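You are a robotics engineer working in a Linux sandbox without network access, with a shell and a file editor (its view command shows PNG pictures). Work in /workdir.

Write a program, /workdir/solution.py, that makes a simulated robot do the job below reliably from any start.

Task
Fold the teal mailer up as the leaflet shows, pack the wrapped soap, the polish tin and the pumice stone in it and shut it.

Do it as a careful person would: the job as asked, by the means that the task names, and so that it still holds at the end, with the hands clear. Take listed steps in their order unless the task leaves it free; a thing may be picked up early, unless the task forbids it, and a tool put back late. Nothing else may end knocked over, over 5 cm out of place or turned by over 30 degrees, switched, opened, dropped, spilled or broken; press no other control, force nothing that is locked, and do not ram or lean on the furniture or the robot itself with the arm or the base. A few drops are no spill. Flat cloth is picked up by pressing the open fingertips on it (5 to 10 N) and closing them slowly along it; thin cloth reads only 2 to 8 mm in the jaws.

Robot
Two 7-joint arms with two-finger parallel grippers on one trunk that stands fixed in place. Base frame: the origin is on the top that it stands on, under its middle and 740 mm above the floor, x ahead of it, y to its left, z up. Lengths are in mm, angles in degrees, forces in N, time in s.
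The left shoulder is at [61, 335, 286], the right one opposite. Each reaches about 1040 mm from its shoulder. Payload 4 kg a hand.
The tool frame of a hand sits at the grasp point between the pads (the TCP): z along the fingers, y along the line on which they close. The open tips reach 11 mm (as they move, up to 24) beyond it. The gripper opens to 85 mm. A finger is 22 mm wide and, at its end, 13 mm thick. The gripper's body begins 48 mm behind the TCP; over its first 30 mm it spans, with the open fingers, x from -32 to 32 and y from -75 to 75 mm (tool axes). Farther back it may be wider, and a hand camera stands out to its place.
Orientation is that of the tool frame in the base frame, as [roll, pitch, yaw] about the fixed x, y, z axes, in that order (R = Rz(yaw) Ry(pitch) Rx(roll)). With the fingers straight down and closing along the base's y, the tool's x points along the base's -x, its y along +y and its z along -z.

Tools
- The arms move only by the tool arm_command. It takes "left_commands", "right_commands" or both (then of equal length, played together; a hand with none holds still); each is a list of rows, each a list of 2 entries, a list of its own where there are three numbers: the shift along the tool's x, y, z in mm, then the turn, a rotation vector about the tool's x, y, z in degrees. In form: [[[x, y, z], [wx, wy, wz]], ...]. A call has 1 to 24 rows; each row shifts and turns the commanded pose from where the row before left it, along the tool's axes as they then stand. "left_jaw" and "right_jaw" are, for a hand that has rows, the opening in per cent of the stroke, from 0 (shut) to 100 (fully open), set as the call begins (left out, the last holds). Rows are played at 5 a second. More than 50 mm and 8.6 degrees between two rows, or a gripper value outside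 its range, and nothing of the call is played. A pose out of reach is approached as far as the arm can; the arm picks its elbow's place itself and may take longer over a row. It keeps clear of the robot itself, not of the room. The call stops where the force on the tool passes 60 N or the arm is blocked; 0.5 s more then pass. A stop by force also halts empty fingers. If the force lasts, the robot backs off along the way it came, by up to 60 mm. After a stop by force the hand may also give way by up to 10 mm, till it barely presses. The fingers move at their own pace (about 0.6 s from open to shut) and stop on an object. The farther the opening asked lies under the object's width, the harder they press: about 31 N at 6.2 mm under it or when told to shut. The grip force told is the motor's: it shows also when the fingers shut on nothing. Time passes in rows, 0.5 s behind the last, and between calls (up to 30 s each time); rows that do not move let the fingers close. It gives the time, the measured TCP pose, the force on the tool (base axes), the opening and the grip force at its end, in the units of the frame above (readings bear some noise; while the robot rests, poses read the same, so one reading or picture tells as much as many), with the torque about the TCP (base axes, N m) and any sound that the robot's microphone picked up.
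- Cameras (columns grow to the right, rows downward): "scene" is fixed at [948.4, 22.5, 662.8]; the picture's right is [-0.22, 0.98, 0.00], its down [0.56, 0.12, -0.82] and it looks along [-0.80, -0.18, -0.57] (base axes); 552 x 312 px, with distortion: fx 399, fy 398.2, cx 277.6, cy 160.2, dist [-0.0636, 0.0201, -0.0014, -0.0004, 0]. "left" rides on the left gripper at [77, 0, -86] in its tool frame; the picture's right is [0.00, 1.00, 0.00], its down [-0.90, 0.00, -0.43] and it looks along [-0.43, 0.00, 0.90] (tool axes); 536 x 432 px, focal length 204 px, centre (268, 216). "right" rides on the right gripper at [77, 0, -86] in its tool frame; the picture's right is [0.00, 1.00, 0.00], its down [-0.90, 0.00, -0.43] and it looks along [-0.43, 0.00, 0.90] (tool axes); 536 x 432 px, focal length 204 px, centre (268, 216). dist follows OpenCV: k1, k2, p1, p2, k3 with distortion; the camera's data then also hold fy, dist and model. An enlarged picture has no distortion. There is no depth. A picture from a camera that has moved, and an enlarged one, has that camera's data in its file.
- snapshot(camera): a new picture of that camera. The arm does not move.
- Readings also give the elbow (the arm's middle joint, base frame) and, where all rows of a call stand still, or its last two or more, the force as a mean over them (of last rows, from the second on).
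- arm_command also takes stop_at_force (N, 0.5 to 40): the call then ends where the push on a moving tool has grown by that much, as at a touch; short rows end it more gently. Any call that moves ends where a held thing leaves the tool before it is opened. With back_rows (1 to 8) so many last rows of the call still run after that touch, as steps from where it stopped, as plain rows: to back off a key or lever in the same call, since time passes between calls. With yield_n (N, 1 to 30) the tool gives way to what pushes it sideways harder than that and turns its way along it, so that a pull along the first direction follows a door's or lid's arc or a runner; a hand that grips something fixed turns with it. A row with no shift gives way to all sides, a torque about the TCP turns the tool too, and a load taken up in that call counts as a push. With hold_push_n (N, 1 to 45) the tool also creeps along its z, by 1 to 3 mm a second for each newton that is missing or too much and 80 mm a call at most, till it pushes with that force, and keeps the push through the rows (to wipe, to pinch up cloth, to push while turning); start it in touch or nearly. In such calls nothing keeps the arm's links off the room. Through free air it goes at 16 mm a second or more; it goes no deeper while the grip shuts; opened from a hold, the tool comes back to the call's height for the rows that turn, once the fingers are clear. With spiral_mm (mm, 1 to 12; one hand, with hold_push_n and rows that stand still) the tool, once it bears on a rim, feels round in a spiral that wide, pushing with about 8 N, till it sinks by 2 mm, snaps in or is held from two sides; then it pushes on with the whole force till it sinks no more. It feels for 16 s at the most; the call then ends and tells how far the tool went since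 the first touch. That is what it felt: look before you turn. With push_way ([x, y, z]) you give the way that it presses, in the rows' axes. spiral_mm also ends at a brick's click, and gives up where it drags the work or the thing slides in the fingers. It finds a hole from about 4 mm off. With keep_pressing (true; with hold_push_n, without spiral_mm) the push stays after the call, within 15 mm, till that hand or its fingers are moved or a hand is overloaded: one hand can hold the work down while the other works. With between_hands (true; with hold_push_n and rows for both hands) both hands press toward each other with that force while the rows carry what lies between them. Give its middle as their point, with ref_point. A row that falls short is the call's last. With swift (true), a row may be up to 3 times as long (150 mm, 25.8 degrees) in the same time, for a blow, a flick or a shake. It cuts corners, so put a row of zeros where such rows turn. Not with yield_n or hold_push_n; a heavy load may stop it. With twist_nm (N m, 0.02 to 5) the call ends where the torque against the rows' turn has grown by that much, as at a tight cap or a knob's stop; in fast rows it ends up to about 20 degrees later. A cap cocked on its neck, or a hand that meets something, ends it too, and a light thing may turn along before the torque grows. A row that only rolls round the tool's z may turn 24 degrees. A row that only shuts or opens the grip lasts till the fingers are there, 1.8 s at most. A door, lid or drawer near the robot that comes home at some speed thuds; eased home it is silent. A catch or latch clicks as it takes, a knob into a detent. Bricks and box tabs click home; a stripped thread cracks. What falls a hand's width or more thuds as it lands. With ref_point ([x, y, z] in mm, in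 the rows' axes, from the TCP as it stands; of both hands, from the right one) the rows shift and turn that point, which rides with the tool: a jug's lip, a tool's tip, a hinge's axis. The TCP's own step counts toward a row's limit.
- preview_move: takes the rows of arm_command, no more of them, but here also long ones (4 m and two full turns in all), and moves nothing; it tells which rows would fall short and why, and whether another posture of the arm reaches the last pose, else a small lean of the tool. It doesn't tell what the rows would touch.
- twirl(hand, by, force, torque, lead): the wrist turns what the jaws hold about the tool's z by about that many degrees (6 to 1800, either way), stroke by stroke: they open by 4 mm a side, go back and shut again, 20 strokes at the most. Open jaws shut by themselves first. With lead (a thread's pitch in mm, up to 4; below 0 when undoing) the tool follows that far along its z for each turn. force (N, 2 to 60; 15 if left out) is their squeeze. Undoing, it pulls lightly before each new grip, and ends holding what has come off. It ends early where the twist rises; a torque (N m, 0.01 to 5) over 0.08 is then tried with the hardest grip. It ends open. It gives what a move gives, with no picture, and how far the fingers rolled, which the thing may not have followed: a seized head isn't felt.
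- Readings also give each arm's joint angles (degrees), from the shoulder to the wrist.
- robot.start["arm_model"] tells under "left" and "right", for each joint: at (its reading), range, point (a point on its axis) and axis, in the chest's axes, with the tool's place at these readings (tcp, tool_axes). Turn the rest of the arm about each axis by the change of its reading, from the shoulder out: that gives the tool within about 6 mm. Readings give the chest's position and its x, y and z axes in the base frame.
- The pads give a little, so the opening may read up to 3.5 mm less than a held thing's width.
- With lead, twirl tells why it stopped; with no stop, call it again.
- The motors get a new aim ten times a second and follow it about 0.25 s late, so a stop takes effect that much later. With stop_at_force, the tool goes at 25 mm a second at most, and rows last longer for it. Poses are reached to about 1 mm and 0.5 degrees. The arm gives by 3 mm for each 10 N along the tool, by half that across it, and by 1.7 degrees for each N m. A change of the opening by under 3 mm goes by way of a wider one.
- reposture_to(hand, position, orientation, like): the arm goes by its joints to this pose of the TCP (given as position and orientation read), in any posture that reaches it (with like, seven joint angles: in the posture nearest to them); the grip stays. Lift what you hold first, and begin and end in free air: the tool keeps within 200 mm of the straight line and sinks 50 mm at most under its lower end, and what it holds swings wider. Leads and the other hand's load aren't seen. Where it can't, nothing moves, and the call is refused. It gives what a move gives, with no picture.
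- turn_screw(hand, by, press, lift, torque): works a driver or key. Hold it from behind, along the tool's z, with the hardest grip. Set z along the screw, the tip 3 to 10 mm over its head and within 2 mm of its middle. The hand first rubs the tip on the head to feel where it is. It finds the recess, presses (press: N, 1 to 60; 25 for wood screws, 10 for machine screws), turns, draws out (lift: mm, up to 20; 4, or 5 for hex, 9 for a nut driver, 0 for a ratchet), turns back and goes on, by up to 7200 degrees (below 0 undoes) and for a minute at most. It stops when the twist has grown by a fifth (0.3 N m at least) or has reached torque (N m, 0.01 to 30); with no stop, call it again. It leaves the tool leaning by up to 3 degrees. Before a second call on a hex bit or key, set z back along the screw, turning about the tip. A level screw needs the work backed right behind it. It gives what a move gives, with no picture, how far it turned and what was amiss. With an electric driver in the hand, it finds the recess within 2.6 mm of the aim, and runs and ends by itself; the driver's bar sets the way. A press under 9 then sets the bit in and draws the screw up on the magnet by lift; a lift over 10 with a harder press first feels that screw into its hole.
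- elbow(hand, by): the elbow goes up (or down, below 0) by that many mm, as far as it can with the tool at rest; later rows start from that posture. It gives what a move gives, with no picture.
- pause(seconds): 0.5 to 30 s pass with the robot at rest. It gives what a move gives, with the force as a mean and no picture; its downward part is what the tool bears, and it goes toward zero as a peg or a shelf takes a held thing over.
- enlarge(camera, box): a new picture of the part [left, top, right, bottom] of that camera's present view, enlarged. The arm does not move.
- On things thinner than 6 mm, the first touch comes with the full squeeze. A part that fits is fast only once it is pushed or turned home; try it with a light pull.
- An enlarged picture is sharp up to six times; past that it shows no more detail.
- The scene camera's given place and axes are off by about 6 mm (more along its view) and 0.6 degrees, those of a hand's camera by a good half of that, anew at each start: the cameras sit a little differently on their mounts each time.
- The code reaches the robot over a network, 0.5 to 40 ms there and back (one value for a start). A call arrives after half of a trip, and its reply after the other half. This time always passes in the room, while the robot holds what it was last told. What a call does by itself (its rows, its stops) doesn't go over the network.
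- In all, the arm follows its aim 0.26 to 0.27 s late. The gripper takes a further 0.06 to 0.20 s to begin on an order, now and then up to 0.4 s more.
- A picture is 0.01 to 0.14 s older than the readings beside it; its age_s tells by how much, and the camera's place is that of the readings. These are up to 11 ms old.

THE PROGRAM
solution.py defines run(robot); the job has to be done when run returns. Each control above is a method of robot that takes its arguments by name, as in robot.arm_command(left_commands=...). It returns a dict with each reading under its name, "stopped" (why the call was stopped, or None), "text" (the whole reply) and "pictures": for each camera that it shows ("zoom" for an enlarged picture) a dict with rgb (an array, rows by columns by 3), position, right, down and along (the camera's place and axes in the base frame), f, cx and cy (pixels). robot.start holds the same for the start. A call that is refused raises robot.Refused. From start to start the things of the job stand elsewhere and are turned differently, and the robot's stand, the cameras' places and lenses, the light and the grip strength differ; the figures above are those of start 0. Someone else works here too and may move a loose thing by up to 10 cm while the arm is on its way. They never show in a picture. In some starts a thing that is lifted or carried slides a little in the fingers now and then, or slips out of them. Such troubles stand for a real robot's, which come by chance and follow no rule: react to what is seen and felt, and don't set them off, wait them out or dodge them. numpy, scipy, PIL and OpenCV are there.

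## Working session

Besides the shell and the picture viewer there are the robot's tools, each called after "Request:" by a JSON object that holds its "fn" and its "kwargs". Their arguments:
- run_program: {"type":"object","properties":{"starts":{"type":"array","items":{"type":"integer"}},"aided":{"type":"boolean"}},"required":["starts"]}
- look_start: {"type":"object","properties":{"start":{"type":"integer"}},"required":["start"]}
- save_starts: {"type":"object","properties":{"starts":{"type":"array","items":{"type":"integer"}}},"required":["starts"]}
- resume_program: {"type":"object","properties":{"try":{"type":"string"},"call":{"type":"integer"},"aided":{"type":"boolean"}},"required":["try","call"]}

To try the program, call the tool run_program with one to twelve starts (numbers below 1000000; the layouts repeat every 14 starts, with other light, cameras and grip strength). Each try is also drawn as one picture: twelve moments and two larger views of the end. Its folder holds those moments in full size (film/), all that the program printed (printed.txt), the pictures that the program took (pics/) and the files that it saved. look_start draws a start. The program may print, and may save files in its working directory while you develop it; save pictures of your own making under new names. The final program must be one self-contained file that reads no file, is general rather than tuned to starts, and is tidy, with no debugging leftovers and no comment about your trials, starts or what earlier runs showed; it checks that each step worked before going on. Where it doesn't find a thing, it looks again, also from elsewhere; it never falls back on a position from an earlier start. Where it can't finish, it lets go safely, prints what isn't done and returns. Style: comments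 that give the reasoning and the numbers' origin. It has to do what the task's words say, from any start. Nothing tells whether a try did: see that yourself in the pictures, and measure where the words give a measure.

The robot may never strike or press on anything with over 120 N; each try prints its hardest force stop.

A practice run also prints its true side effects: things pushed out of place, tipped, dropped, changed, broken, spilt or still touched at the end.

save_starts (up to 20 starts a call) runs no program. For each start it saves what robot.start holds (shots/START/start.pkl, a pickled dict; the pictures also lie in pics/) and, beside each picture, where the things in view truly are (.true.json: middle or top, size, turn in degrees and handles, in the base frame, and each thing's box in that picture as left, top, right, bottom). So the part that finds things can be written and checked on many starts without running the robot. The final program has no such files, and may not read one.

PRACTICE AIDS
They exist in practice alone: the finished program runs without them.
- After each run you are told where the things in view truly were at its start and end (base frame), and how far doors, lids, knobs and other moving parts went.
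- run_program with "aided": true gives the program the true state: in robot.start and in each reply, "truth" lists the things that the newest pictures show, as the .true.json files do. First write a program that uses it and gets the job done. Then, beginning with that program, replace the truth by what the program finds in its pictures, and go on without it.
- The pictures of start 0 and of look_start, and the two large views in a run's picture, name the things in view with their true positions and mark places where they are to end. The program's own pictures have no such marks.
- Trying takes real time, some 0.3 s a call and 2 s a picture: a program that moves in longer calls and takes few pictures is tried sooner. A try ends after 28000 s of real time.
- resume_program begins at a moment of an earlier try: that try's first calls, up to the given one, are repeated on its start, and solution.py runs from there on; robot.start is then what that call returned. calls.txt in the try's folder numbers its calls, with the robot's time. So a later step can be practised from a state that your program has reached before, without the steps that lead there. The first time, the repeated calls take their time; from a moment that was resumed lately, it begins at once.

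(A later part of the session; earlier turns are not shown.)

```bash
cd /workdir && cat s/watch.py s/eyes.py
```

```text
# ------------------------------------------------------------------ looking
class Watch(Space):
    """Keeps what is known of the mailer and the goods up to date."""

    def __init__(self, rig):
        super().__init__(rig)
        self.mounts, self.tints, self.views = {camera: np.zeros(6) for camera in (*HANDS, "scene")}, {}, []
        self.scene, self.near, self.locked = self.view("scene", rig.robot.start["pictures"]["scene"]), None, set()

    def view(self, camera, picture):
        return View(camera, picture, self.mounts[camera], self.rig.parts(camera))

    def snap(self, camera):
        return self.view(camera, self.rig.robot.snapshot(camera=camera)["pictures"][camera])

    def zoom(self, point, mm):
        """The scene camera's picture of so many mm round a point."""
        shape = np.array(self.scene.teal.shape[::-1])
        half = np.minimum(shape / 2, shape / shape[1] * mm * self.scene.f[0] / max(1, self.scene.depth(point)))
        middle = np.clip(self.scene.project(point), half, shape - half)
        box = np.concatenate([middle - half, middle + half]).astype(int).tolist()
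        return self.view("scene", self.rig.robot.enlarge(camera="scene", box=box)["pictures"]["zoom"])

    def peer(self, hand, target, turn, height):
        """A picture of a point, from as near as the hand gets to that side of it (0 is the far one)."""
        azimuth = bearing(target - self.rig.shoulder[hand]) + turn
        ideal = Frame(*(target + heading(azimuth) * (height - 130) / 2)[:2], azimuth)
        places = ideal.row + table(range(-300, 301, 30), range(-300, 301, 30), (-20, 0, 20))
        costs = ideal.off(places) / 200
        best = Frame(*places[(costs + self.rate(Option([((Z * height, tool(0)), 85, {})]), places)[HANDS.index(hand)]).argmin()])
        self.make_way(other(hand), [best.pose((Z * height, tool(0)))])
        self.go_to_best(hand, places, height, costs)
        return self.snap(hand)

    def round_trip(self, target, height):
        """Pictures of a point from three sides by each hand, and from the scene camera."""
        views = []
        for hand, turn in itertools.product(HANDS, (80, 0, -80)):
            with contextlib.suppress(Failed):
                views.append(self.peer(hand, target, turn * (1 if hand == "left" else -1), height + abs(turn) * 0.7))
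        return views + [self.snap("scene")]

    def survey(self):
        """Finds the blank, calibrates the cameras on it, and charts the bench and the goods."""
        def most_teal():
            teal = ndimage.uniform_filter(blend(self.views, [view.teal for view in self.views], BENCH, 0)[0], 260 // BENCH.step)
            teal[BENCH.xy[..., 0] < 60] = 0  # the leaflet, which is teal too, stands behind the mast
            return lifted(BENCH.xy.reshape(-1, 2)[teal.argmax()] if teal.max() > 0.1 else (300, 0), 0)

        self.views += [self.snap(camera) for camera in self.mounts]
        self.rig.unwind()
        self.views += self.round_trip(most_teal(), 205)
        # The cameras' tolerances are the robot's data: along the view they are worse.
        mounts = [(mount, np.array([6, 6, 10, 0.6, 0.6, 0.6]) * (1 if camera == "scene" else 0.6)) for camera, mount in self.mounts.items()]
        M, _, share = fit(self.views[-7:], search(self.views[-7:], most_teal(), {}, 130, range(0, 360, 10))[0], {}, 12, mounts=mounts)
        if share < 0.7:
            self.views = []
            raise Failed("the flat blank was not found")
        self.M = M
        self.tints = {camera: bench_tint([view for view in self.views if view.camera == camera], M) for camera in self.mounts}
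        self.normal, self.edge, self.bare, taken = bench_layout(self.views, self.tints, M)
        # The goods lie within reach of the blank. The leaflets stand in a row, 482 mm from the edge.
        self.near = (size(BENCH.xy - M.c[:2]) < 560) & (self.depth(BENCH.xy) > 15) & (self.depth(BENCH.xy) < 465)
        for name in THINGS:
            self.note(name, find(self.views, [likeness(view, name, self.tints) for view in self.views], name, BENCH, self.near)[0])
            its = footprint(name, self.things[name].inv(lifted(BENCH.xy, 0))) < 24
            taken, self.bare = taken & ~its, self.bare | its
        # A neighbour's board reaches to the back of the bench, also where the arms hide it.
        along = ((BENCH.xy @ np.cross(Z, self.normal)[:2] + 1200) / 6).astype(int)
        taken = ndimage.binary_opening(taken) & (self.depth(BENCH.xy) < 450)
        taken |= (np.bincount(along.ravel(), taken.ravel()) > 20)[along] & (self.depth(BENCH.xy) > 0)
        for name in ("boards", "rods"):
            self.mark(name, ndimage.distance_transform_edt(~taken) * BENCH.step - 2)
        self.mark("leaflets", 482 - self.depth(BENCH.xy))
        self.bare &= ~taken

    def look(self, *hands, states=({},)):
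        """Fits the mailer to new pictures. `states` are the folds that it may have by now, the expected ones first."""
        self.views = [self.snap(hand) for hand in hands] + [self.zoom(self.M.out((0, 40, 30)), 250)]
        self.rig.trail.update({hand: [self.rig.aim[hand]] for hand in hands})
        expected = {**self.folds, **states[0]}

        def fitted(M, doubt):
            folds = likeliest(self.views, M, expected, states)
            return fit(self.views, M, folds, doubt, {name: 4 for name in folds if name not in self.locked})

        (M, folds, share), loose = fitted(self.M, 4), not any(self.grips.values())
        if share < 0.65 and loose:  # it may have been moved, by up to 100 mm
            elsewhere = fitted(search(self.views, self.M.c, expected, 132, self.M.yaw + np.arange(-40, 41, 8))[0], 8)
            M, folds, share = elsewhere if elsewhere[2] > share + 0.1 else (M, folds, share)
        if self.M.off(M.row)[0] > 8:  # the folds were judged from the wrong place
            M, folds, share = fitted(M, 3)
        self.share = share
        if share < (0.5 if loose else 0.35):
            raise Failed("the mailer is not to be made out")
        self.M, self.folds = M, folds

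    def reassess(self):
        """After a failure the mailer may lie elsewhere, and any flap may stand at any angle. Looks from all round."""
        views, folds, angles = self.round_trip(self.M.out((0, 40, 0)), 260), self.folds, range(-35, 106, 7)
        changes = [[{"back": a, "lid": b} for a in angles[5:] for b in angles], [{"front": a} for a in angles[5:]], [{"tuck": a} for a in angles]]
        for s in (1, -1):
            changes.append([{("outer", s): a, ("top", s): b, ("inner", s): b} for a in angles[5:-2] for b in angles[5:-2:2]])
            changes += [[{(flap, s): a} for a in angles] for flap in ("wing", "back ear", "front ear")]
        guess = search(views, self.M.c, folds, 132, self.M.yaw + np.arange(-40, 41, 8))[0]
        M = min((fit(views, frame, folds, 8)[0] for frame in (self.M, guess)), key=lambda frame: mismatch(views, frame, folds))
        for count in (2, len(changes)):  # the large panels first
            for states in changes[:count]:
                if not self.locked & set(states[0]):
                    folds = likeliest(views, M, folds, [{}, *states], 1)
            M, folds, share = fit(views, M, folds, 6, {name: 5 for name in folds if name not in self.locked})
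        self.share = share
        if share > 0.4:
            self.views, self.M, self.folds = views, M, folds


# ------------------------------------------------------------------- seeing
class Chart:
    """A grid on the bench."""

    def __init__(self, centre, half, step):
        self.step, self.corner = step, np.array(centre[:2], float) - half
        self.shape = tuple((np.full(2, 2) * half / step + 1).astype(int))
        self.xy = np.stack(np.indices(self.shape), -1) * step + self.corner

    def read(self, values, points):
        i = np.clip(((points[..., :2] - self.corner) / self.step + 0.5).astype(int), 0, np.array(self.shape) - 1)
        return values[i[..., 0], i[..., 1]]


BENCH = Chart((250, 0), (500, 850), 4)  # all that the hands reach


def paint(mask, outlines):
    for corners in outlines:
        if len(corners) > 2:
            cv2.fillConvexPoly(mask, cv2.convexHull(np.clip(8 * corners, -1e5, 1e5).astype(np.int32)), 1, shift=3)
    return mask


def sample(image, pixels):
    """Values at rows of pixels; 0 outside the picture."""
    return cv2.remap(image, np.float32(pixels), None, cv2.INTER_LINEAR) if len(pixels) else np.zeros(pixels.shape[:-1])


class View:
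    """A picture. `mount` is how its camera sits other than told: three shifts (mm) and three turns (degrees)."""

    def __init__(self, camera, picture, mount, robot_parts):
        self.camera, self.mount = camera, mount
        self.position = np.array(picture["position"], float)
        self.axes = np.array([picture["right"], picture["down"], picture["along"]], float)
        self.f = np.array([picture["f"], picture.get("fy") or picture["f"]])
        self.centre = np.array([picture["cx"], picture["cy"]])
        self.rgb = np.array(picture["rgb"], np.float32)
        if picture.get("dist") is not None:
            lens = np.array([[self.f[0], 0, self.centre[0]], [0, self.f[1], self.centre[1]], [0, 0, 1]])
            self.rgb = cv2.undistort(self.rgb, lens, np.array(picture["dist"], float))
        r, g, b = np.moveaxis(cv2.GaussianBlur(self.rgb, (0, 0), 0.7), -1, 0)
        # (g - r) / (g + r) is 0.2 and more on the card, also in shade, and below 0.05 on bench, floor and robot.
        self.green = g - r
        self.teal = (g - r > 0.1 * (g + r) + 2) & (abs(b - g) < 0.17 * g + 3)
        self.tint = np.dstack([np.log((r + 8) / (g + 8)), np.log((b + 8) / (g + 8))])
        robot = paint(np.zeros(g.shape, np.uint8), [self.project(p[self.depth(p) > 15]) for p in robot_parts])
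        self.open = np.float32(cv2.dilate(robot, np.ones((9, 9), np.uint8)) == 0)
        self.open[[0, -1]] = self.open[:, [0, -1]] = 0
        self.vote = np.where(self.teal, 1, -self.open)

    def depth(self, points):
        return (points - self.position) @ self.axes[2]

    def project(self, points):
        d = ((points - self.position) @ self.axes.T - self.mount[:3]) @ Rotation.from_rotvec(self.mount[3:], True).as_matrix()
        return d[..., :2] / np.maximum(d[..., 2:], 1) * self.f + self.centre

    def shadow(self, corners):
        """Which pixels the panels cover."""
        return paint(np.zeros(self.teal.shape, np.uint8), np.split(self.project(np.vstack(corners)), np.cumsum([len(c) for c in corners])))

    def edges(self, rim, corners, reach):
        """Looks for the card's outline up to `reach` mm beside where the model has it.

        Gives the rim points that should show, on which face of the card, the way out in the picture, the
        size of a pixel in mm, and the pixels where the outline is (nan where none was found)."""
        pixels, depth, covered = self.project(rim), self.depth(rim[:, 0]), np.float32(self.shadow(corners))
        out = (pixels[:, 2] - pixels[:, 0])[:, ::-1] * (1, -1)
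        out /= size(out)[:, None] + 1e-9
        out *= np.where(sample(covered, pixels[:, :1] + 4 * out[:, None]) < sample(covered, pixels[:, :1] - 4 * out[:, None]), 1, -1)
        face = (((pixels[:, 1] - pixels[:, 0]) * out).sum(1) > 0).astype(int)
        at = pixels[np.arange(len(rim)), face]
        probes = at[:, None] + np.array([[-3], [2.5], [6]]) * out[:, None]
        index = np.flatnonzero((abs(sample(covered, probes) - (1, 0, 0)).sum(1) < 0.2)
                               & (sample(self.open, probes)[:, 1] > 0.9) & (depth > 40))
        at, out, pixel = at[index], out[index], depth[index] / self.f[0]
        steps = np.arange(-45, 45.1, 0.5)
        line = at[:, None] + steps[:, None] * out[:, None]
        drop = -ndimage.gaussian_filter1d(sample(self.green, line), 2, axis=1, order=1)
        teal, other_stuff = sample(self.vote, line) > 0, sample(self.vote, line) < 0
        away = abs(steps) / np.maximum(2.5, reach / pixel)[:, None]
        score = drop * np.roll(teal, 6, 1) * np.roll(other_stuff, -6, 1) * np.maximum(0, 1 - away ** 2) ** 0.2
        peak = drop * (abs(steps - steps[score.argmax(1), None]) < 1.1)
        peak = np.maximum(0, peak - 0.8 * peak.max(1, keepdims=True)) + 1e-9
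        found = at + out * (peak @ steps / peak.sum(1))[:, None]
        found[score.max(1) < 1] = np.nan
        return index, face[index], out, pixel, found


def shape_of(M, folds):
    """The card's rim points (lower face, upper face, a step along the rim) and its panels' corners, in the base frame."""
    return M.out(np.vstack(folded(RIMS, folds))), [M.out(corners) for corners in folded(CORNERS, folds)]


def search(views, centre, folds, far, turns):
    """The places within `far` mm where the card would lie on most teal, best first."""
    points, chart = card(folds)[::11], Chart(centre, far, 12)
    found = []
    for yaw in turns:
        spots = points @ rot(Z, yaw).T + lifted(chart.xy.reshape(-1, 1, 2), 0)
        score = sum(sample(view.vote, view.project(spots)).mean(1) for view in views)
        found.append((score.max(), Frame(*chart.xy.reshape(-1, 2)[score.argmax()], yaw)))
    return [M for _, M in sorted(found, key=lambda f: -f[0])]


def fit(views, M, folds, doubt, loose=None, mounts=()):
    """Draws the model's outline onto the outline in the pictures.

    `doubt` (mm) and `loose` (degrees for each fold) say how far it may be off; `mounts` are cameras
    to calibrate, each with its tolerances. Gives place, folds and the share of the outline that fits."""
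    loose = loose or {}
    first = np.concatenate([[*M.c[:2], M.yaw], [folds.get(name, 0) for name in loose], *[m for m, _ in mounts]])
    sigma = np.concatenate([[doubt, doubt, doubt / 2], list(loose.values()), *[s for _, s in mounts]])

    def take(x):
        for i, (mount, _) in enumerate(mounts):
            mount[:] = x[3 + len(loose) + 6 * i:][:6]
        return Frame(*x[:3]), {**folds, **dict(zip(loose, x[3:]))}

    def misses(rim, matches):
        return np.concatenate([((view.project(rim[i, face]) - found) * out).sum(1) * pixel
                               for view, (i, face, out, pixel, found) in zip(views, matches)])

    x = first.copy()
    for reach in np.geomspace(max(3 * doubt, 1.5 * max([0, *loose.values()]), 6), 3, 7):
        rim, corners = shape_of(*take(x))
        matches = [view.edges(rim, corners, reach) for view in views]
        miss = misses(rim, matches)
        slopes = np.column_stack([misses(shape_of(*take(x + 0.05 * d))[0], matches) - miss for d in np.eye(len(x))]) / 0.05
        good = np.isfinite(miss)
        # Neighbouring rim points err together, so that each counts like one of 3 mm or 2 pixels.
        noise = np.hypot(3, 2 * np.concatenate([m[3] for m in matches]))[good]
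        step = np.zeros(len(x))
        for _ in range(5):
            weight = 1 / noise ** 2 / (1 + ((miss[good] + slopes[good] @ step) / (reach / 2.5)) ** 2)
            weighted = slopes[good].T * weight
            step = np.linalg.solve(weighted @ slopes[good] + np.diag(sigma ** -2), (first - x) / sigma ** 2 - weighted @ miss[good])
        x += step
    return *take(x), float((abs(miss[good]) < 2.5).sum() / (len(miss) + 10))


def mismatch(views, M, folds):
    """The area (cm2, the mean of the views) where model and teal differ."""
    corners = [M.out(corners) for corners in folded(CORNERS, folds)]
    return np.mean([view.open[view.shadow(corners) != view.teal].sum() * (view.depth(M.c) / view.f[0]) ** 2 for view in views]) / 100


def likeliest(views, M, folds, states, reluctance=0):
    """The folds with that one of some changes which explains the teal best; a large change has to explain more."""
    def cost(state):
        change = sum(abs(angle - folds.get(name, 0)) for name, angle in state.items())
        return mismatch(views, M, {**folds, **state}) + change / 100 + reluctance * bool(state)
    return {**folds, **min(states, key=cost)}


def bench_tint(views, M):
    """The colour that one camera gives the bench: the commonest one round the flat blank."""
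    colours = []
    for view in views:
        beside = ndimage.distance_transform_edt(view.shadow(shape_of(M, {})[1]) == 0) * view.depth(M.c) / view.f[0]
        colours.append(view.tint[(beside > 10) & (beside < 50) & (view.vote < 0)])
    colours = np.vstack(colours)
    tint = np.median(colours, 0)
    for _ in range(3):
        tint = np.median(colours[size(colours - tint) < 0.08], 0)
    return tint


def blend(views, images, chart, z):
    """The mean of images on a level plane, the sharper ones counting more, and where any shows it with under 5 mm a pixel."""
    total, count, points = 0, 0, lifted(chart.xy, z)
    for view, image in zip(views, images):
        pixels, sharpness = view.project(points), view.position[2] * view.f[0] / ((points - view.position) ** 2).sum(2)
        weight = (sample(view.open, pixels) > 0.99) * sharpness ** 2
        total, count = total + weight[..., None] * np.atleast_3d(sample(np.float32(image), pixels)), count + weight
    seen = count > 0.2 ** 2
    return *np.moveaxis(total, 2, 0) / np.where(seen, count, np.inf), seen


def bench_layout(views, tints, M):
    """The bench's near edge (outward normal, distance), and the cells of BENCH that are bare and that are taken."""
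    # Shade leaves the bench's tint within 0.04; the neighbours' boards and the room's floor are 0.15 off.
    strange, seen = blend(views, [ramp(size(view.tint - tints[view.camera]), 0.04, 0.12) for view in views], BENCH, 0)
    blank = paint(np.zeros(BENCH.shape, np.uint8), [(c[:, :2] - BENCH.corner)[:, ::-1] / BENCH.step for c in shape_of(M, {})[1]])
    blank = ndimage.binary_dilation(blank, iterations=3)
    near = seen & ~blank & (size(BENCH.xy - M.c[:2]) < 550)
    places, gain, lines = BENCH.xy[near] - M.c[:2], strange[near] - 0.5, []
    for angle in np.arange(0, 360, 0.5):  # the longest line with bench on this side and other colours beyond
        normal = heading(angle)
        profile = np.cumsum(np.bincount(np.maximum(places @ normal[:2], 0).astype(int), gain, 400)[:400])
        step = (profile[60:] + profile[:-60] - 2 * profile[30:-30]) * (2 - normal @ M.R @ V)
        lines.append((step.max(), normal, M.c @ normal + 30 + step.argmax()))
    _, normal, distance = max(lines, key=lambda line: line[0])
    distance -= 4  # the bench's front face has the colour of its top
    on_bench = BENCH.xy @ normal[:2] < distance - 10
    return normal, distance, on_bench & (blank | seen & (strange < 0.5)), on_bench & ~blank & (strange > 0.7)


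# length, width, and the height at which a thing's colour gives its middle from any side; all are 18 mm tall
THINGS = {"wrapped soap": (88, 50, 9), "polish tin": (54, 54, 14), "pumice stone": (80, 36, 10)}


def likeness(view, name, tints, boxed=False):
    """How much each pixel looks like a thing (cream, blue, or speckled grey), and how much it speaks against an outline of it.

    Glare can wash out these colours, but not the card's: in the mailer, whatever is not teal counts too."""
    red, blue = np.moveaxis(view.tint - tints[view.camera], -1, 0)
    yellowish = ramp(blue, -0.06, -0.14)  # like the soap, and the neighbours' wooden boards
    if name == "wrapped soap":
        like = yellowish * ramp(red + 0.2 * blue, 0.08, 0.03) * ~view.teal
    elif name == "polish tin":
        glaring = ramp(blue, 0.05, 0.11) * ramp(red, -0.02, -0.06) * ~view.teal
        like = np.maximum(ramp(blue, 0.22, 0.34) * ramp(red, -0.1, -0.2), 0.7 * glaring)
    else:
        light = cv2.GaussianBlur(np.log(view.rgb.sum(2) + 30), (0, 0), 0.6)
        speckle = cv2.medianBlur(abs(light - cv2.medianBlur(light, 5)), 5)
        like = ramp(speckle, 0.006, 0.018) * ramp(np.hypot(red, blue), 0.16, 0.1)
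    like = np.maximum(like, 0.7 * boxed * ~view.teal)
    return np.dstack([like, np.maximum(like, 0.5 * yellowish)])


def footprint(name, xy):
    """Distance from a thing's outline, for points in its own frame; below 0 inside."""
    length, width, _ = THINGS[name]
    if length == width:
        return size(xy[..., :2]) - width / 2
    over = abs(xy[..., :2]) - (length / 2, width / 2)
    return size(np.maximum(over, 0)) + np.minimum(over.max(-1), 0)


def outline(name):
    """Points round a thing, in its own frame."""
    length, width, _ = THINGS[name]
    if length == width:
        return np.array([heading(angle)[:2] for angle in range(0, 360, 20)]) * width / 2
    return along_outline(np.array([(-1, -1), (1, -1), (1, 1), (-1, 1)]) * (length / 2, width / 2), 15)


def find(views, looks, name, chart, allowed, above=0):
    """Where a thing's shape is most filled with its look and least ringed by it or by wood. Gives place and score (1 at best)."""
    turns = np.arange(0, 180, 10) if THINGS[name][0] > THINGS[name][1] else np.zeros(1)
    for ring_from in (4, 0):  # first the right spot, then the exact place
        like, unlike, seen = blend(views, looks, chart, THINGS[name][2] + above)
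        window, best = Chart((0, 0), 64, chart.step), (-np.inf,)
        barred = 1.0 * ~BENCH.read(allowed, chart.xy)
        for yaw in turns:
            beside, score = footprint(name, window.xy @ rot(Z, yaw)[:2, :2]), -barred
            inside = ramp(beside / chart.step, 0.5, -0.5)
            for image, part in ((like, inside), (-unlike, (1 - inside) * (beside > ring_from - 1) * (beside < ring_from + 14))):
                total, shown = (cv2.filter2D(np.float32(a), -1, part / part.sum(), borderType=cv2.BORDER_CONSTANT) for a in (image, seen))
                score = score + total / np.maximum(shown, 0.6)
            best = max(best, (score.max(), *chart.xy.reshape(-1, 2)[score.argmax()], yaw))
        chart, turns = Chart(best[1:3], 76, 1), best[3] + (np.arange(-8, 8.1, 1) if len(turns) > 1 else turns)
    return Frame(*best[1:]), best[0]
```

```bash
cd /workdir && cat s/rig.py; cat lg; cat dev/tail.py | head -150
```

```text
# ----------------------------------------------------------------- the arms
UPPER_ARM, FOREARM, WRIST = 421, 314, 310  # shoulder to elbow to wrist to TCP, from the arm model
MAST_PLATE = np.array([(-30, 75, -30, 30, 50, 95)])  # a camera mast has its foot at the origin; this juts out of it


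def from_mast(points):
    """The level distance from the mast's middle, which leans back. Nothing may get behind it."""
    return np.hypot(np.maximum(0, points[..., 0] + 20 + 0.13 * points[..., 2]), points[..., 1])


def joints(shoulder, p, R):
    """Elbow and wrist for tool poses, with the elbow at its highest."""
    wrist = p - WRIST * R[..., 2]
    span, ahead = size(wrist - shoulder)[..., None], unit(wrist - shoulder)
    along = np.minimum(UPPER_ARM, (UPPER_ARM ** 2 - FOREARM ** 2 + span ** 2) / (2 * span))
    up = np.sqrt(np.maximum(0, UPPER_ARM ** 2 - along ** 2))
    return shoulder + along * ahead + up * unit(Z - ahead * ahead[..., 2:]), wrist


def links(shoulder, p, R):
    """Points along the middle of the arm, from the shoulder to the gripper's body."""
    chain = np.broadcast_arrays(shoulder, *joints(shoulder, p, R), p - 150 * R[..., 2])
    return np.concatenate([np.linspace(a, b, n, axis=-2) for a, b, n in zip(chain, chain[1:], (9, 8, 4))], -2)


def posture(shoulder, p, R):
    """The wrist's distance from the shoulder, its bend, and its roll from where the camera is on the outside of that bend."""
    elbow, wrist = joints(shoulder, p, R)
    span, fore = size(wrist - shoulder), unit(wrist - elbow)
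    outside = fore + 0.15 * (wrist - shoulder) * (1, 1, 0) / span[..., None]
    x, y = ((outside * R[..., i]).sum(-1) for i in (0, 1))
    return span, np.degrees(np.arccos(np.clip((fore * R[..., 2]).sum(-1), -1, 1))), np.degrees(np.arctan2(y, x))


def slack(shoulder, p, R):
    """How far poses in a row are from the arm's limits, in mm or about half degrees; below 0 out of reach.

    The elbow's stop keeps the wrist 245 mm from the shoulder, the wrist bends by 117 degrees and rolls by 175."""
    span, bend, roll = posture(shoulder, p, R)
    roll[abs(np.diff(roll, prepend=roll[..., :1])) > 180] = 180  # the short way from the last pose leads through the stop
    return np.minimum(np.minimum(span - 258, 722 - span), np.minimum(2 * (110 - bend), 165 - abs(roll)))


def tube(a, b, radius):
    across = np.linalg.svd([b - a])[2][1:]
    return (np.linspace(a, b, 12)[:, None] + radius * np.array([heading(t)[:2] for t in range(0, 360, 30)]) @ across).reshape(-1, 3)


def between(start, path, mm, deg):
    """Poses along a path, no more than so many mm and degrees apart."""
    (p, R), out = start, []
    for q, Q in path:
        turn = Rotation.from_matrix(R.T @ Q).as_rotvec()
        n = max(1, int(np.ceil(max(size(q - p) / mm, np.degrees(size(turn)) / deg) - 1e-6)))
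        shares = np.arange(1, n + 1)[:, None] / n
        out += zip(p + (q - p) * shares, R @ Rotation.from_rotvec(turn * shares).as_matrix())
        p, R = q, Q
    return out


def as_rows(start, poses):
    return [[(R.T @ (q - p)).tolist(), Rotation.from_matrix(R.T @ Q).as_rotvec(degrees=True).tolist()]
            for (p, R), (q, Q) in zip([start] + poses, poses)]


class Rig:
    """The robot, driven by poses in the base frame.

    `aim` is the pose that each hand was last told, `trail` its way since it was last in free air, and
    `loaded` the hand with one of the goods."""

    def __init__(self, robot):
        self.robot, self.now, self.heard, self.loaded = robot, robot.start, "", None
        self.chest = np.array(robot.start["chest axes"], float), np.array(robot.start["chest position"], float)
        self.shoulder = {}
        for hand in HANDS:
            points = self.chain(hand)[0]
            self.shoulder[hand] = np.array([*points[0, :2], points[1, 2]])
        self.aim = {hand: self.pose(hand) for hand in HANDS}
        self.trail = {hand: [] for hand in HANDS}

    def pose(self, hand):
        turn = Rotation.from_euler("xyz", self.now[hand + "_orientation"], degrees=True)
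        return np.array(self.now[hand + "_position"], float), turn.as_matrix()

    def force(self, hand):
        return np.array(self.now[hand + "_ft_force"], float)

    def width(self, hand):
        return float(np.clip(self.now[hand + "_width"], 0, 85))

    def chain(self, hand):
        """Where the joints are now, and their axes."""
        model = self.robot.start["arm_model"][hand]
        R, t, points, axes = self.chest[0].T, self.chest[1], [], []
        for point, axis, turn in zip(model["point"], model["axis"], np.subtract(self.now[hand + "_joint angles"], model["at"])):
            points.append(R @ point + t)
            axes.append(R @ axis)
            R = R @ rot(axis, turn)
            t = points[-1] - R @ point
        return np.array(points), np.array(axes)

    def parts(self, camera):
        """The robot as that camera may see it: convex clouds of points."""
        parts = [tube(Z * 0, Z * 55, 52), tube(np.array([-25, 0, 55]), np.array([-115, 0, 700]), 30), *points_on(MAST_PLATE)]
        for hand in HANDS:
            (p, R), boxes, points = self.pose(hand), hull(self.width(hand)), self.chain(hand)[0]
            spine = [self.shoulder[hand] * (1, 1, 0), self.shoulder[hand], points[3], points[5], p - 150 * R[:, 2]]
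            parts += [tube(a, b, 52) for a, b in zip(spine, spine[1:3 if hand == camera else 5])]
            parts += list(points_on(boxes[:-5 if hand == camera else -1]) @ R.T + p)
        return parts

    def call(self, name, **arguments):
        try:
            self.now = {**self.now, **getattr(self.robot, name)(**arguments)}
        except self.robot.Refused as refusal:
            raise Failed(f"the robot refused: {refusal}") from refusal
        self.heard += self.now["text"]
        return self.now

    def move(self, paths, mm=45, deg=8, jaws=None, **options):
        """Follows a path with one hand or both; `jaws` are openings in mm. False if it ended at an awaited touch."""
        poses = {hand: between(self.aim[hand], path, mm, deg) for hand, path in paths.items()}
        count = max(map(len, poses.values()))
        poses = {hand: p + p[-1:] * (count - len(p)) for hand, p in poses.items()}
        jaws = {hand + "_jaw": float(np.clip(width / 0.85, 0, 100)) for hand, width in (jaws or {}).items()}
        for first in range(0, count, 24):
            part = {hand: p[first:first + 24] for hand, p in poses.items()}
            rows = {hand + "_commands": as_rows(self.aim[hand], p) for hand, p in part.items()}
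            stopped = self.call("arm_command", **rows, **jaws, **options)["stopped"]
            played = int(stopped.split("row ")[1].split()[0]) - 1 if stopped and "row " in stopped else 24
            for hand, p in part.items():
                self.aim[hand] = p[-1]
                self.trail[hand] += p[:played]
            if stopped or "out of reach" in self.now["text"] and any(size(self.pose(hand)[0] - self.aim[hand][0]) > 5 for hand in paths):
                idle = {hand: [self.aim[hand]] for hand in HANDS if hand not in paths}
                self.aim = {hand: self.pose(hand) for hand in HANDS}  # a stop also ends the other hand's push
                if stopped and "held thing" in stopped and self.loaded not in paths:
                    # Spread fingers that come off the card read like a grip that lets go. Grips on card are checked by their width.
                    if idle:
                        self.move(idle, 5)
                    return self.move({hand: p[min(count - 1, first + played):] for hand, p in poses.items()}, mm, deg, **options)
                if stopped and "held thing" not in stopped and "stop_at_force" in options:
                    return False
                raise Failed(stopped or "a pose was out of reach")
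            jaws = {}
        return True

    def shift(self, hand, by, **options):
        return self.move({hand: [shifted(self.aim[hand], by)]}, **options)

    def jaws(self, hand, width, rows=3):
        self.move({hand: [self.aim[hand]] * rows}, jaws={hand: width})

    def bear(self, hand, force):
        """Lowers or lifts a hand till it bears down with that force; the arm gives 0.3 mm a newton. Gives the way that it took."""
        way = 0 * Z
        for _ in range(8):
            missing = force - self.force(hand)[2]
            if abs(missing) < 3:
                return way
            step = -Z * np.clip(missing, -30, 30) * 0.28
            self.shift(hand, step)
            way = way + step
        if force > 5 and self.force(hand)[2] < force / 2:
            raise Failed("there is nothing to bear on")
        return way

    def reaches(self, hand, path):
        """Asks the robot whether its arm can follow a path from where it is."""
        poses = between(self.aim[hand], path, 1000, 100)
        poses = [poses[i] for i in np.unique(np.linspace(0, len(poses) - 1, 24).round().astype(int))]
        try:
            return "fall short" not in self.robot.preview_move(**{hand + "_commands": as_rows(self.aim[hand], poses)})["text"]
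        except self.robot.Refused:
            return False

    def settle(self, hand):
        """In free air: takes out what a stop has left between the aim and the real pose."""
        goal = self.aim[hand]
        for _ in range(3):
            p, R = self.pose(hand)
            if size(p - goal[0]) < 2.2 and Rotation.from_matrix(R.T @ goal[1]).magnitude() < np.radians(1.1):
                return
            if size(self.force(hand)) > 12:
                break
            self.aim[hand] = p, R
            self.move({hand: [goal]})
        raise Failed("the arm was held up on its way")

    def unwind(self):
        """Turns the hands till their last joints are in the middle of their range."""
        paths = {}
        for hand, (p, R) in self.aim.items():
            needed = -self.now[hand + "_joint angles"][6] * np.sign(self.chain(hand)[1][6, 2])
            turn = needed + wrap(bearing(p - self.shoulder[hand]) - bearing(R[:, 0]) - needed)
            paths[hand] = [(p, rot(Z, turn * i / 4) @ R) for i in range(1, 5)]
        self.move(paths)
        for hand in HANDS:
            self.straighten(hand)

    def flipped(self, hand):
        """A wrist that has been straight may come out of it bent the wrong way, with the forearm half turned."""
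        turn, bend = self.now[hand + "_joint angles"][4:6]
        return abs(turn) > 110 or bend < -15

    def straighten(self, hand):
        """Long moves twist the upper arm and let the elbow sink. Lifts it; high up, also undoes half turns of the arm."""
        if abs(self.now[hand + "_joint angles"][2]) > 12:
            self.call("elbow", hand=hand, by=300)
        turn, bend, twist, elbow, forearm, wrist, roll = self.now[hand + "_joint angles"]
        if (abs(twist) > 50 or self.flipped(hand)) and self.aim[hand][0][2] > 240:
            with contextlib.suppress(Failed):
                self.call("reposture_to", hand=hand, position=self.now[hand + "_position"], orientation=self.now[hand + "_orientation"],
                          like=[wrap(turn - twist), abs(bend), 0, elbow, 0, abs(wrist), wrap(roll + forearm)])
            self.aim[hand] = self.pose(hand)
#!/bin/bash
# lg RUN fromstep [tostep]
awk -v a=$2 -v b=${3:-$2} '/^===/{k=$2} k>=a&&k<=b' /workdir/runs/$1/log.txt | grep -v " settle \| travel .*[0-9] *$" | sed 's/  */ /g; s/dM=//; s/, /,/g; s/; the commanded pose is now the measured one//' | cut -c1-${W:-170}

import time, sys, traceback, os
RESUME=globals().get('RESUME'); STOP=globals().get('STOP',99); N0=globals().get('N0')
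LOG=open('log.txt','w',buffering=1)
def log(*a): print(*a,file=LOG)
def short(c): return c and ' '.join(f'{k[:3]}={v}' for k,v in vars(c).items() if k not in('force','thickness'))
KEY={'front':'fw','back':'bw','lid':'l','tuck':'tf'}
for s_,c_ in((1,'r'),(-1,'l')):
    for n_,k_ in(('front ear','fe'),('back ear','be'),('outer','ow'),('top','wt'),('inner','iw'),('wing','lw')): KEY[n_,s_]=c_+k_
class Tap:
    def __init__(s,robot): s.r=robot; s.n=0; s.start=robot.start; s.Refused=robot.Refused; s.T={}; s.A={}; s.job=None; s.t=0; s.pics=0; s.take(robot.start)
    def take(s,r):
        ch=[]
        for t in r.get('truth') or []:
            s.T[t['name']]=t
            if t['name'].startswith('teal mailer ') and 'now' in t:
                k=''.join(w[0] for w in t['name'][12:].split())
                if abs(s.A.get(k,0)-t['now'])>1.5: ch.append(f"{k}={t['now']:.0f}"); s.A[k]=t['now']
        return ' '.join(ch)
    def tm(s):
        t=s.T.get('teal mailer'); M=s.job.M
        return f"dM={M.inv([*t['centre'][:2],0])[:2].round().astype(int).tolist()},{t['yaw']-M.yaw:.1f}"+(f",tilt{t['tilt']}" if t['tilt'] else '') if t and M else ''
    def __getattr__(s,name):
        f=getattr(s.r,name)
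        def call(**k):
            s.n+=1
            try: r=f(**k)
            except s.Refused as e: log(s.n,name,'REFUSED',e); raise
            ch=s.take(r); s.t=r.get('time',s.t)
            fr=[x for x in traceback.extract_stack()[:-1] if x.name not in('call','move','follow','shift','jaws','draw_near','<lambda>','<listcomp>','<genexpr>')][-1]
            if name in('arm_command','pause'):
                M=s.job.M or Frame(0,0,0); out=[]
                for h in HANDS:
                    if h+'_commands' in k or name=='pause':
                        R=Rotation.from_euler('xyz',r[h+'_orientation'],degrees=True).as_matrix(); w=r[h+'_width']
                        out.append(f"{h[0].upper()}{M.inv(r[h+'_position']+R[:,2]*tip_z(np.clip(w,0,85))).round().astype(int).tolist()} F{(np.array(r[h+'_ft_force'])@M.R).round().astype(int).tolist()} w{w:.1f}".replace(', ',',')+(f" lean{np.degrees(np.arcsin(R[:,2]@M.R))[:2].round(1)}" if fr.name=='bite' else ''))
                    elif size(np.array(r[h+'_ft_force']))>4: out.append(f"({h[0]}F{(np.array(r[h+'_ft_force'])@M.R).round().astype(int).tolist()})".replace(', ',','))
                for h in HANDS:
                    if h+'_commands' in k and not r['stopped'] and fr.name!='bear' and getattr(s,'want',{}).get(h) is not None and len(k[h+'_commands'])<24 and size(s.want[h]-r[h+'_position'])>9: out.append(f"OFF{((r[h+'_position']-s.want[h])@M.R).round().astype(int).tolist()}")
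                heard=r['text'].split('heard')[1].split('\n')[0] if 'heard' in r['text'] else ''
                log(s.n,f"{s.t:.0f}s {fr.name}",*out,s.tm(),ch,heard,('STOP '+r['stopped']) if r['stopped'] else '','REACH '+r['text'].split('as far as the arm can')[-1].split('\n')[0][:110] if 'out of reach' in r['text'] else '')
            elif name=='reposture_to' or name=='elbow' and abs(r[k['hand']+'_joint angles'][2])>12: log(s.n,name,k['hand'],np.round(r[k['hand']+'_joint angles']).astype(int).tolist(),r['stopped'] or '')
            elif name=='preview_move':
                if 'fall short' in r['text']: log(s.n,'preview',r['text'][:260].replace('\n',' '))
            elif name in('snapshot','enlarge'):
                s.pics+=1; s.job.raw.append((s.n,k['camera'],list(r['pictures'].values())[0],dict(s.job.rig.now,pictures=None,truth=None),r.get('truth')))
            return r
        return call
_mv=Rig.move
def move(s,paths,*a,**k):
    s.robot.want={h:p[-1][0] for h,p in paths.items()}; return _mv(s,paths,*a,**k)
Rig.move=move
_Job=Job
class Job(_Job):
    def __init__(s,rig):
        s.raw=[]; s.k=0; rig.robot.job=s; s.tap=rig.robot; super().__init__(rig)
    def choose(s,*a,**k):
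        t=time.process_time(); p=super().choose(*a,**k)
        log(f'   plan {p.cost:.2f} at {p.place.row[0]} {"stay" if p.place is s.M else ""} {p.hand} [{short(p.work.choice)}] hold [{p.hold and short(p.hold.choice)}] {time.process_time()-t:.1f}s'); return p
    def look(s,*h,fn=None,**k):
        n=len(s.raw); before=(s.M.row[0],dict(s.folds),set(s.locked)); t=time.process_time()
        try: return fn() if fn else super().look(*h,**k)
        finally:
            A={''.join(w[0] for w in n[12:].split()):t['now'] for n,t in s.tap.T.items() if n.startswith('teal mailer ') and 'now' in t}
            log(f'   look#{s.tap.n} {s.M.row[0]} {s.tap.tm()} share {getattr(s,"share",0):.2f}',*[f"{KEY.get(n,n)}={a:.0f}/{A.get(KEY.get(n),np.nan):.0f}" for n,a in s.folds.items() if n not in s.locked],f'{time.process_time()-t:.1f}s')
            raw=[(a,b,dict(c,rgb=cv2.imencode('.png',np.array(c['rgb']))[1]),d,e) for a,b,c,d,e in s.raw[n:]]
            pickle.dump(dict(before=before,k=k,raw=raw,T=s.tap.T,mounts=s.mounts,tints=s.tints,after=(s.M.row[0],s.folds)),open(f'look{s.tap.n:04d}.pkl','wb')); del s.raw[:]
    def note(s,name,frame):
        super().note(name,frame); t=s.tap.T.get(name)
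        if frame and t and traceback.extract_stack()[-2].name in('spot','survey'): log('   see',name,frame.row[0],'true',t['centre'],t['yaw'])
    def save(s):
        d={k:v for k,v in vars(s).items() if k not in('rig','views','scene','raw','tap','M','things','beside','bare','near','k','load','attempted','tried','res')}
        d['packed']={k:f.row[0] for k,f in s.packed.items()}
        pickle.dump((s.tap.n,d,s.M.row[0],{k:f and f.row[0] for k,f in s.things.items()},s.rig.aim,s.tap.T,s.tap.A),open(f'state{s.k:02d}.pkl','wb'))
        if not os.path.exists('world.pkl'): pickle.dump((s.beside.astype(np.float16),s.bare,s.near),open('world.pkl','wb'))
    def restore(s,d,k):
        s.tap.n,v,M,things,aim,s.tap.T,s.tap.A=pickle.load(open(f'/workdir/{d}/state{k:02d}.pkl','rb')); vars(s).update(v); s.M=Frame(*M); s.rig.aim=aim; pk=fixp(s.packed); s.packed={}
        b,s.bare,s.near=pickle.load(open(f'/workdir/{d}/world.pkl','rb')); s.beside=np.float32(b)
        for n,r in things.items(): s.note(n,None if r is None else Frame(*r))
        s.scene.mount=s.mounts['scene']; s.packed=pk
    def complete(s,stage):
        s.g=getattr(s,'g',0)+1
        if RESUME and not getattr(s,'res',0):
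            if s.g<pickle.load(open(f'/workdir/{RESUME[0]}/state{RESUME[1]:02d}.pkl','rb'))[1]['g']: return True
            s.restore(*RESUME); s.k=RESUME[1]-1; s.res=1
        if s.g>STOP: return False
        return super().complete(stage)
    def attempt(s,step):
        s.k+=1
        if s.bare is not None: s.save()
        log(f'=== {s.k} {step.name} call {s.tap.n} t {s.tap.t:.0f} cpu {time.process_time():.0f}'); return super().attempt(step)
    def reassess(s):
        s.look(fn=super().reassess)
    def slid(s,*a):
        r=super().slid(*a); t=s.tap.T[a[0]]; log('   slid',r.round(1),'true',(np.array(t['centre'])-s.rig.pose(s.rig.loaded)[0]).round(),t.get('tilt')); return r
    def inspect(s,*a):
        super().inspect(*a); log('   lies',s.packed.get(a[0]) and s.packed[a[0]].row[0]); t=s.tap.T.get('teal mailer'); M=Frame(*t['centre'][:2],t['yaw'])
        log('   packed',*[(n[-5:],M.inv([*s.tap.T[n]['centre'][:2],0])[:2].round().tolist(),s.tap.T[n]['centre'][2:],round(s.tap.T[n]['yaw']-M.yaw)) for n in s.packed])
    def recover(s,*a):
        log('FAILED',sys.exc_info()[1]); return super().recover(*a)
_run=run
def run(robot):
    if RESUME:
        s=pickle.load(open(f'/workdir/{RESUME[0]}/start.pkl','rb'))
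        for k in('arm_model','chest axes','chest position','pictures'): robot.start[k]=s[k]
    pickle.dump(robot.start,open('start.pkl','wb'))
    tap=Tap(robot)
    try: _run(tap)
    finally: print('calls',tap.n,'pics',tap.pics,'t',round(tap.t),'cpu',round(time.process_time()))
```

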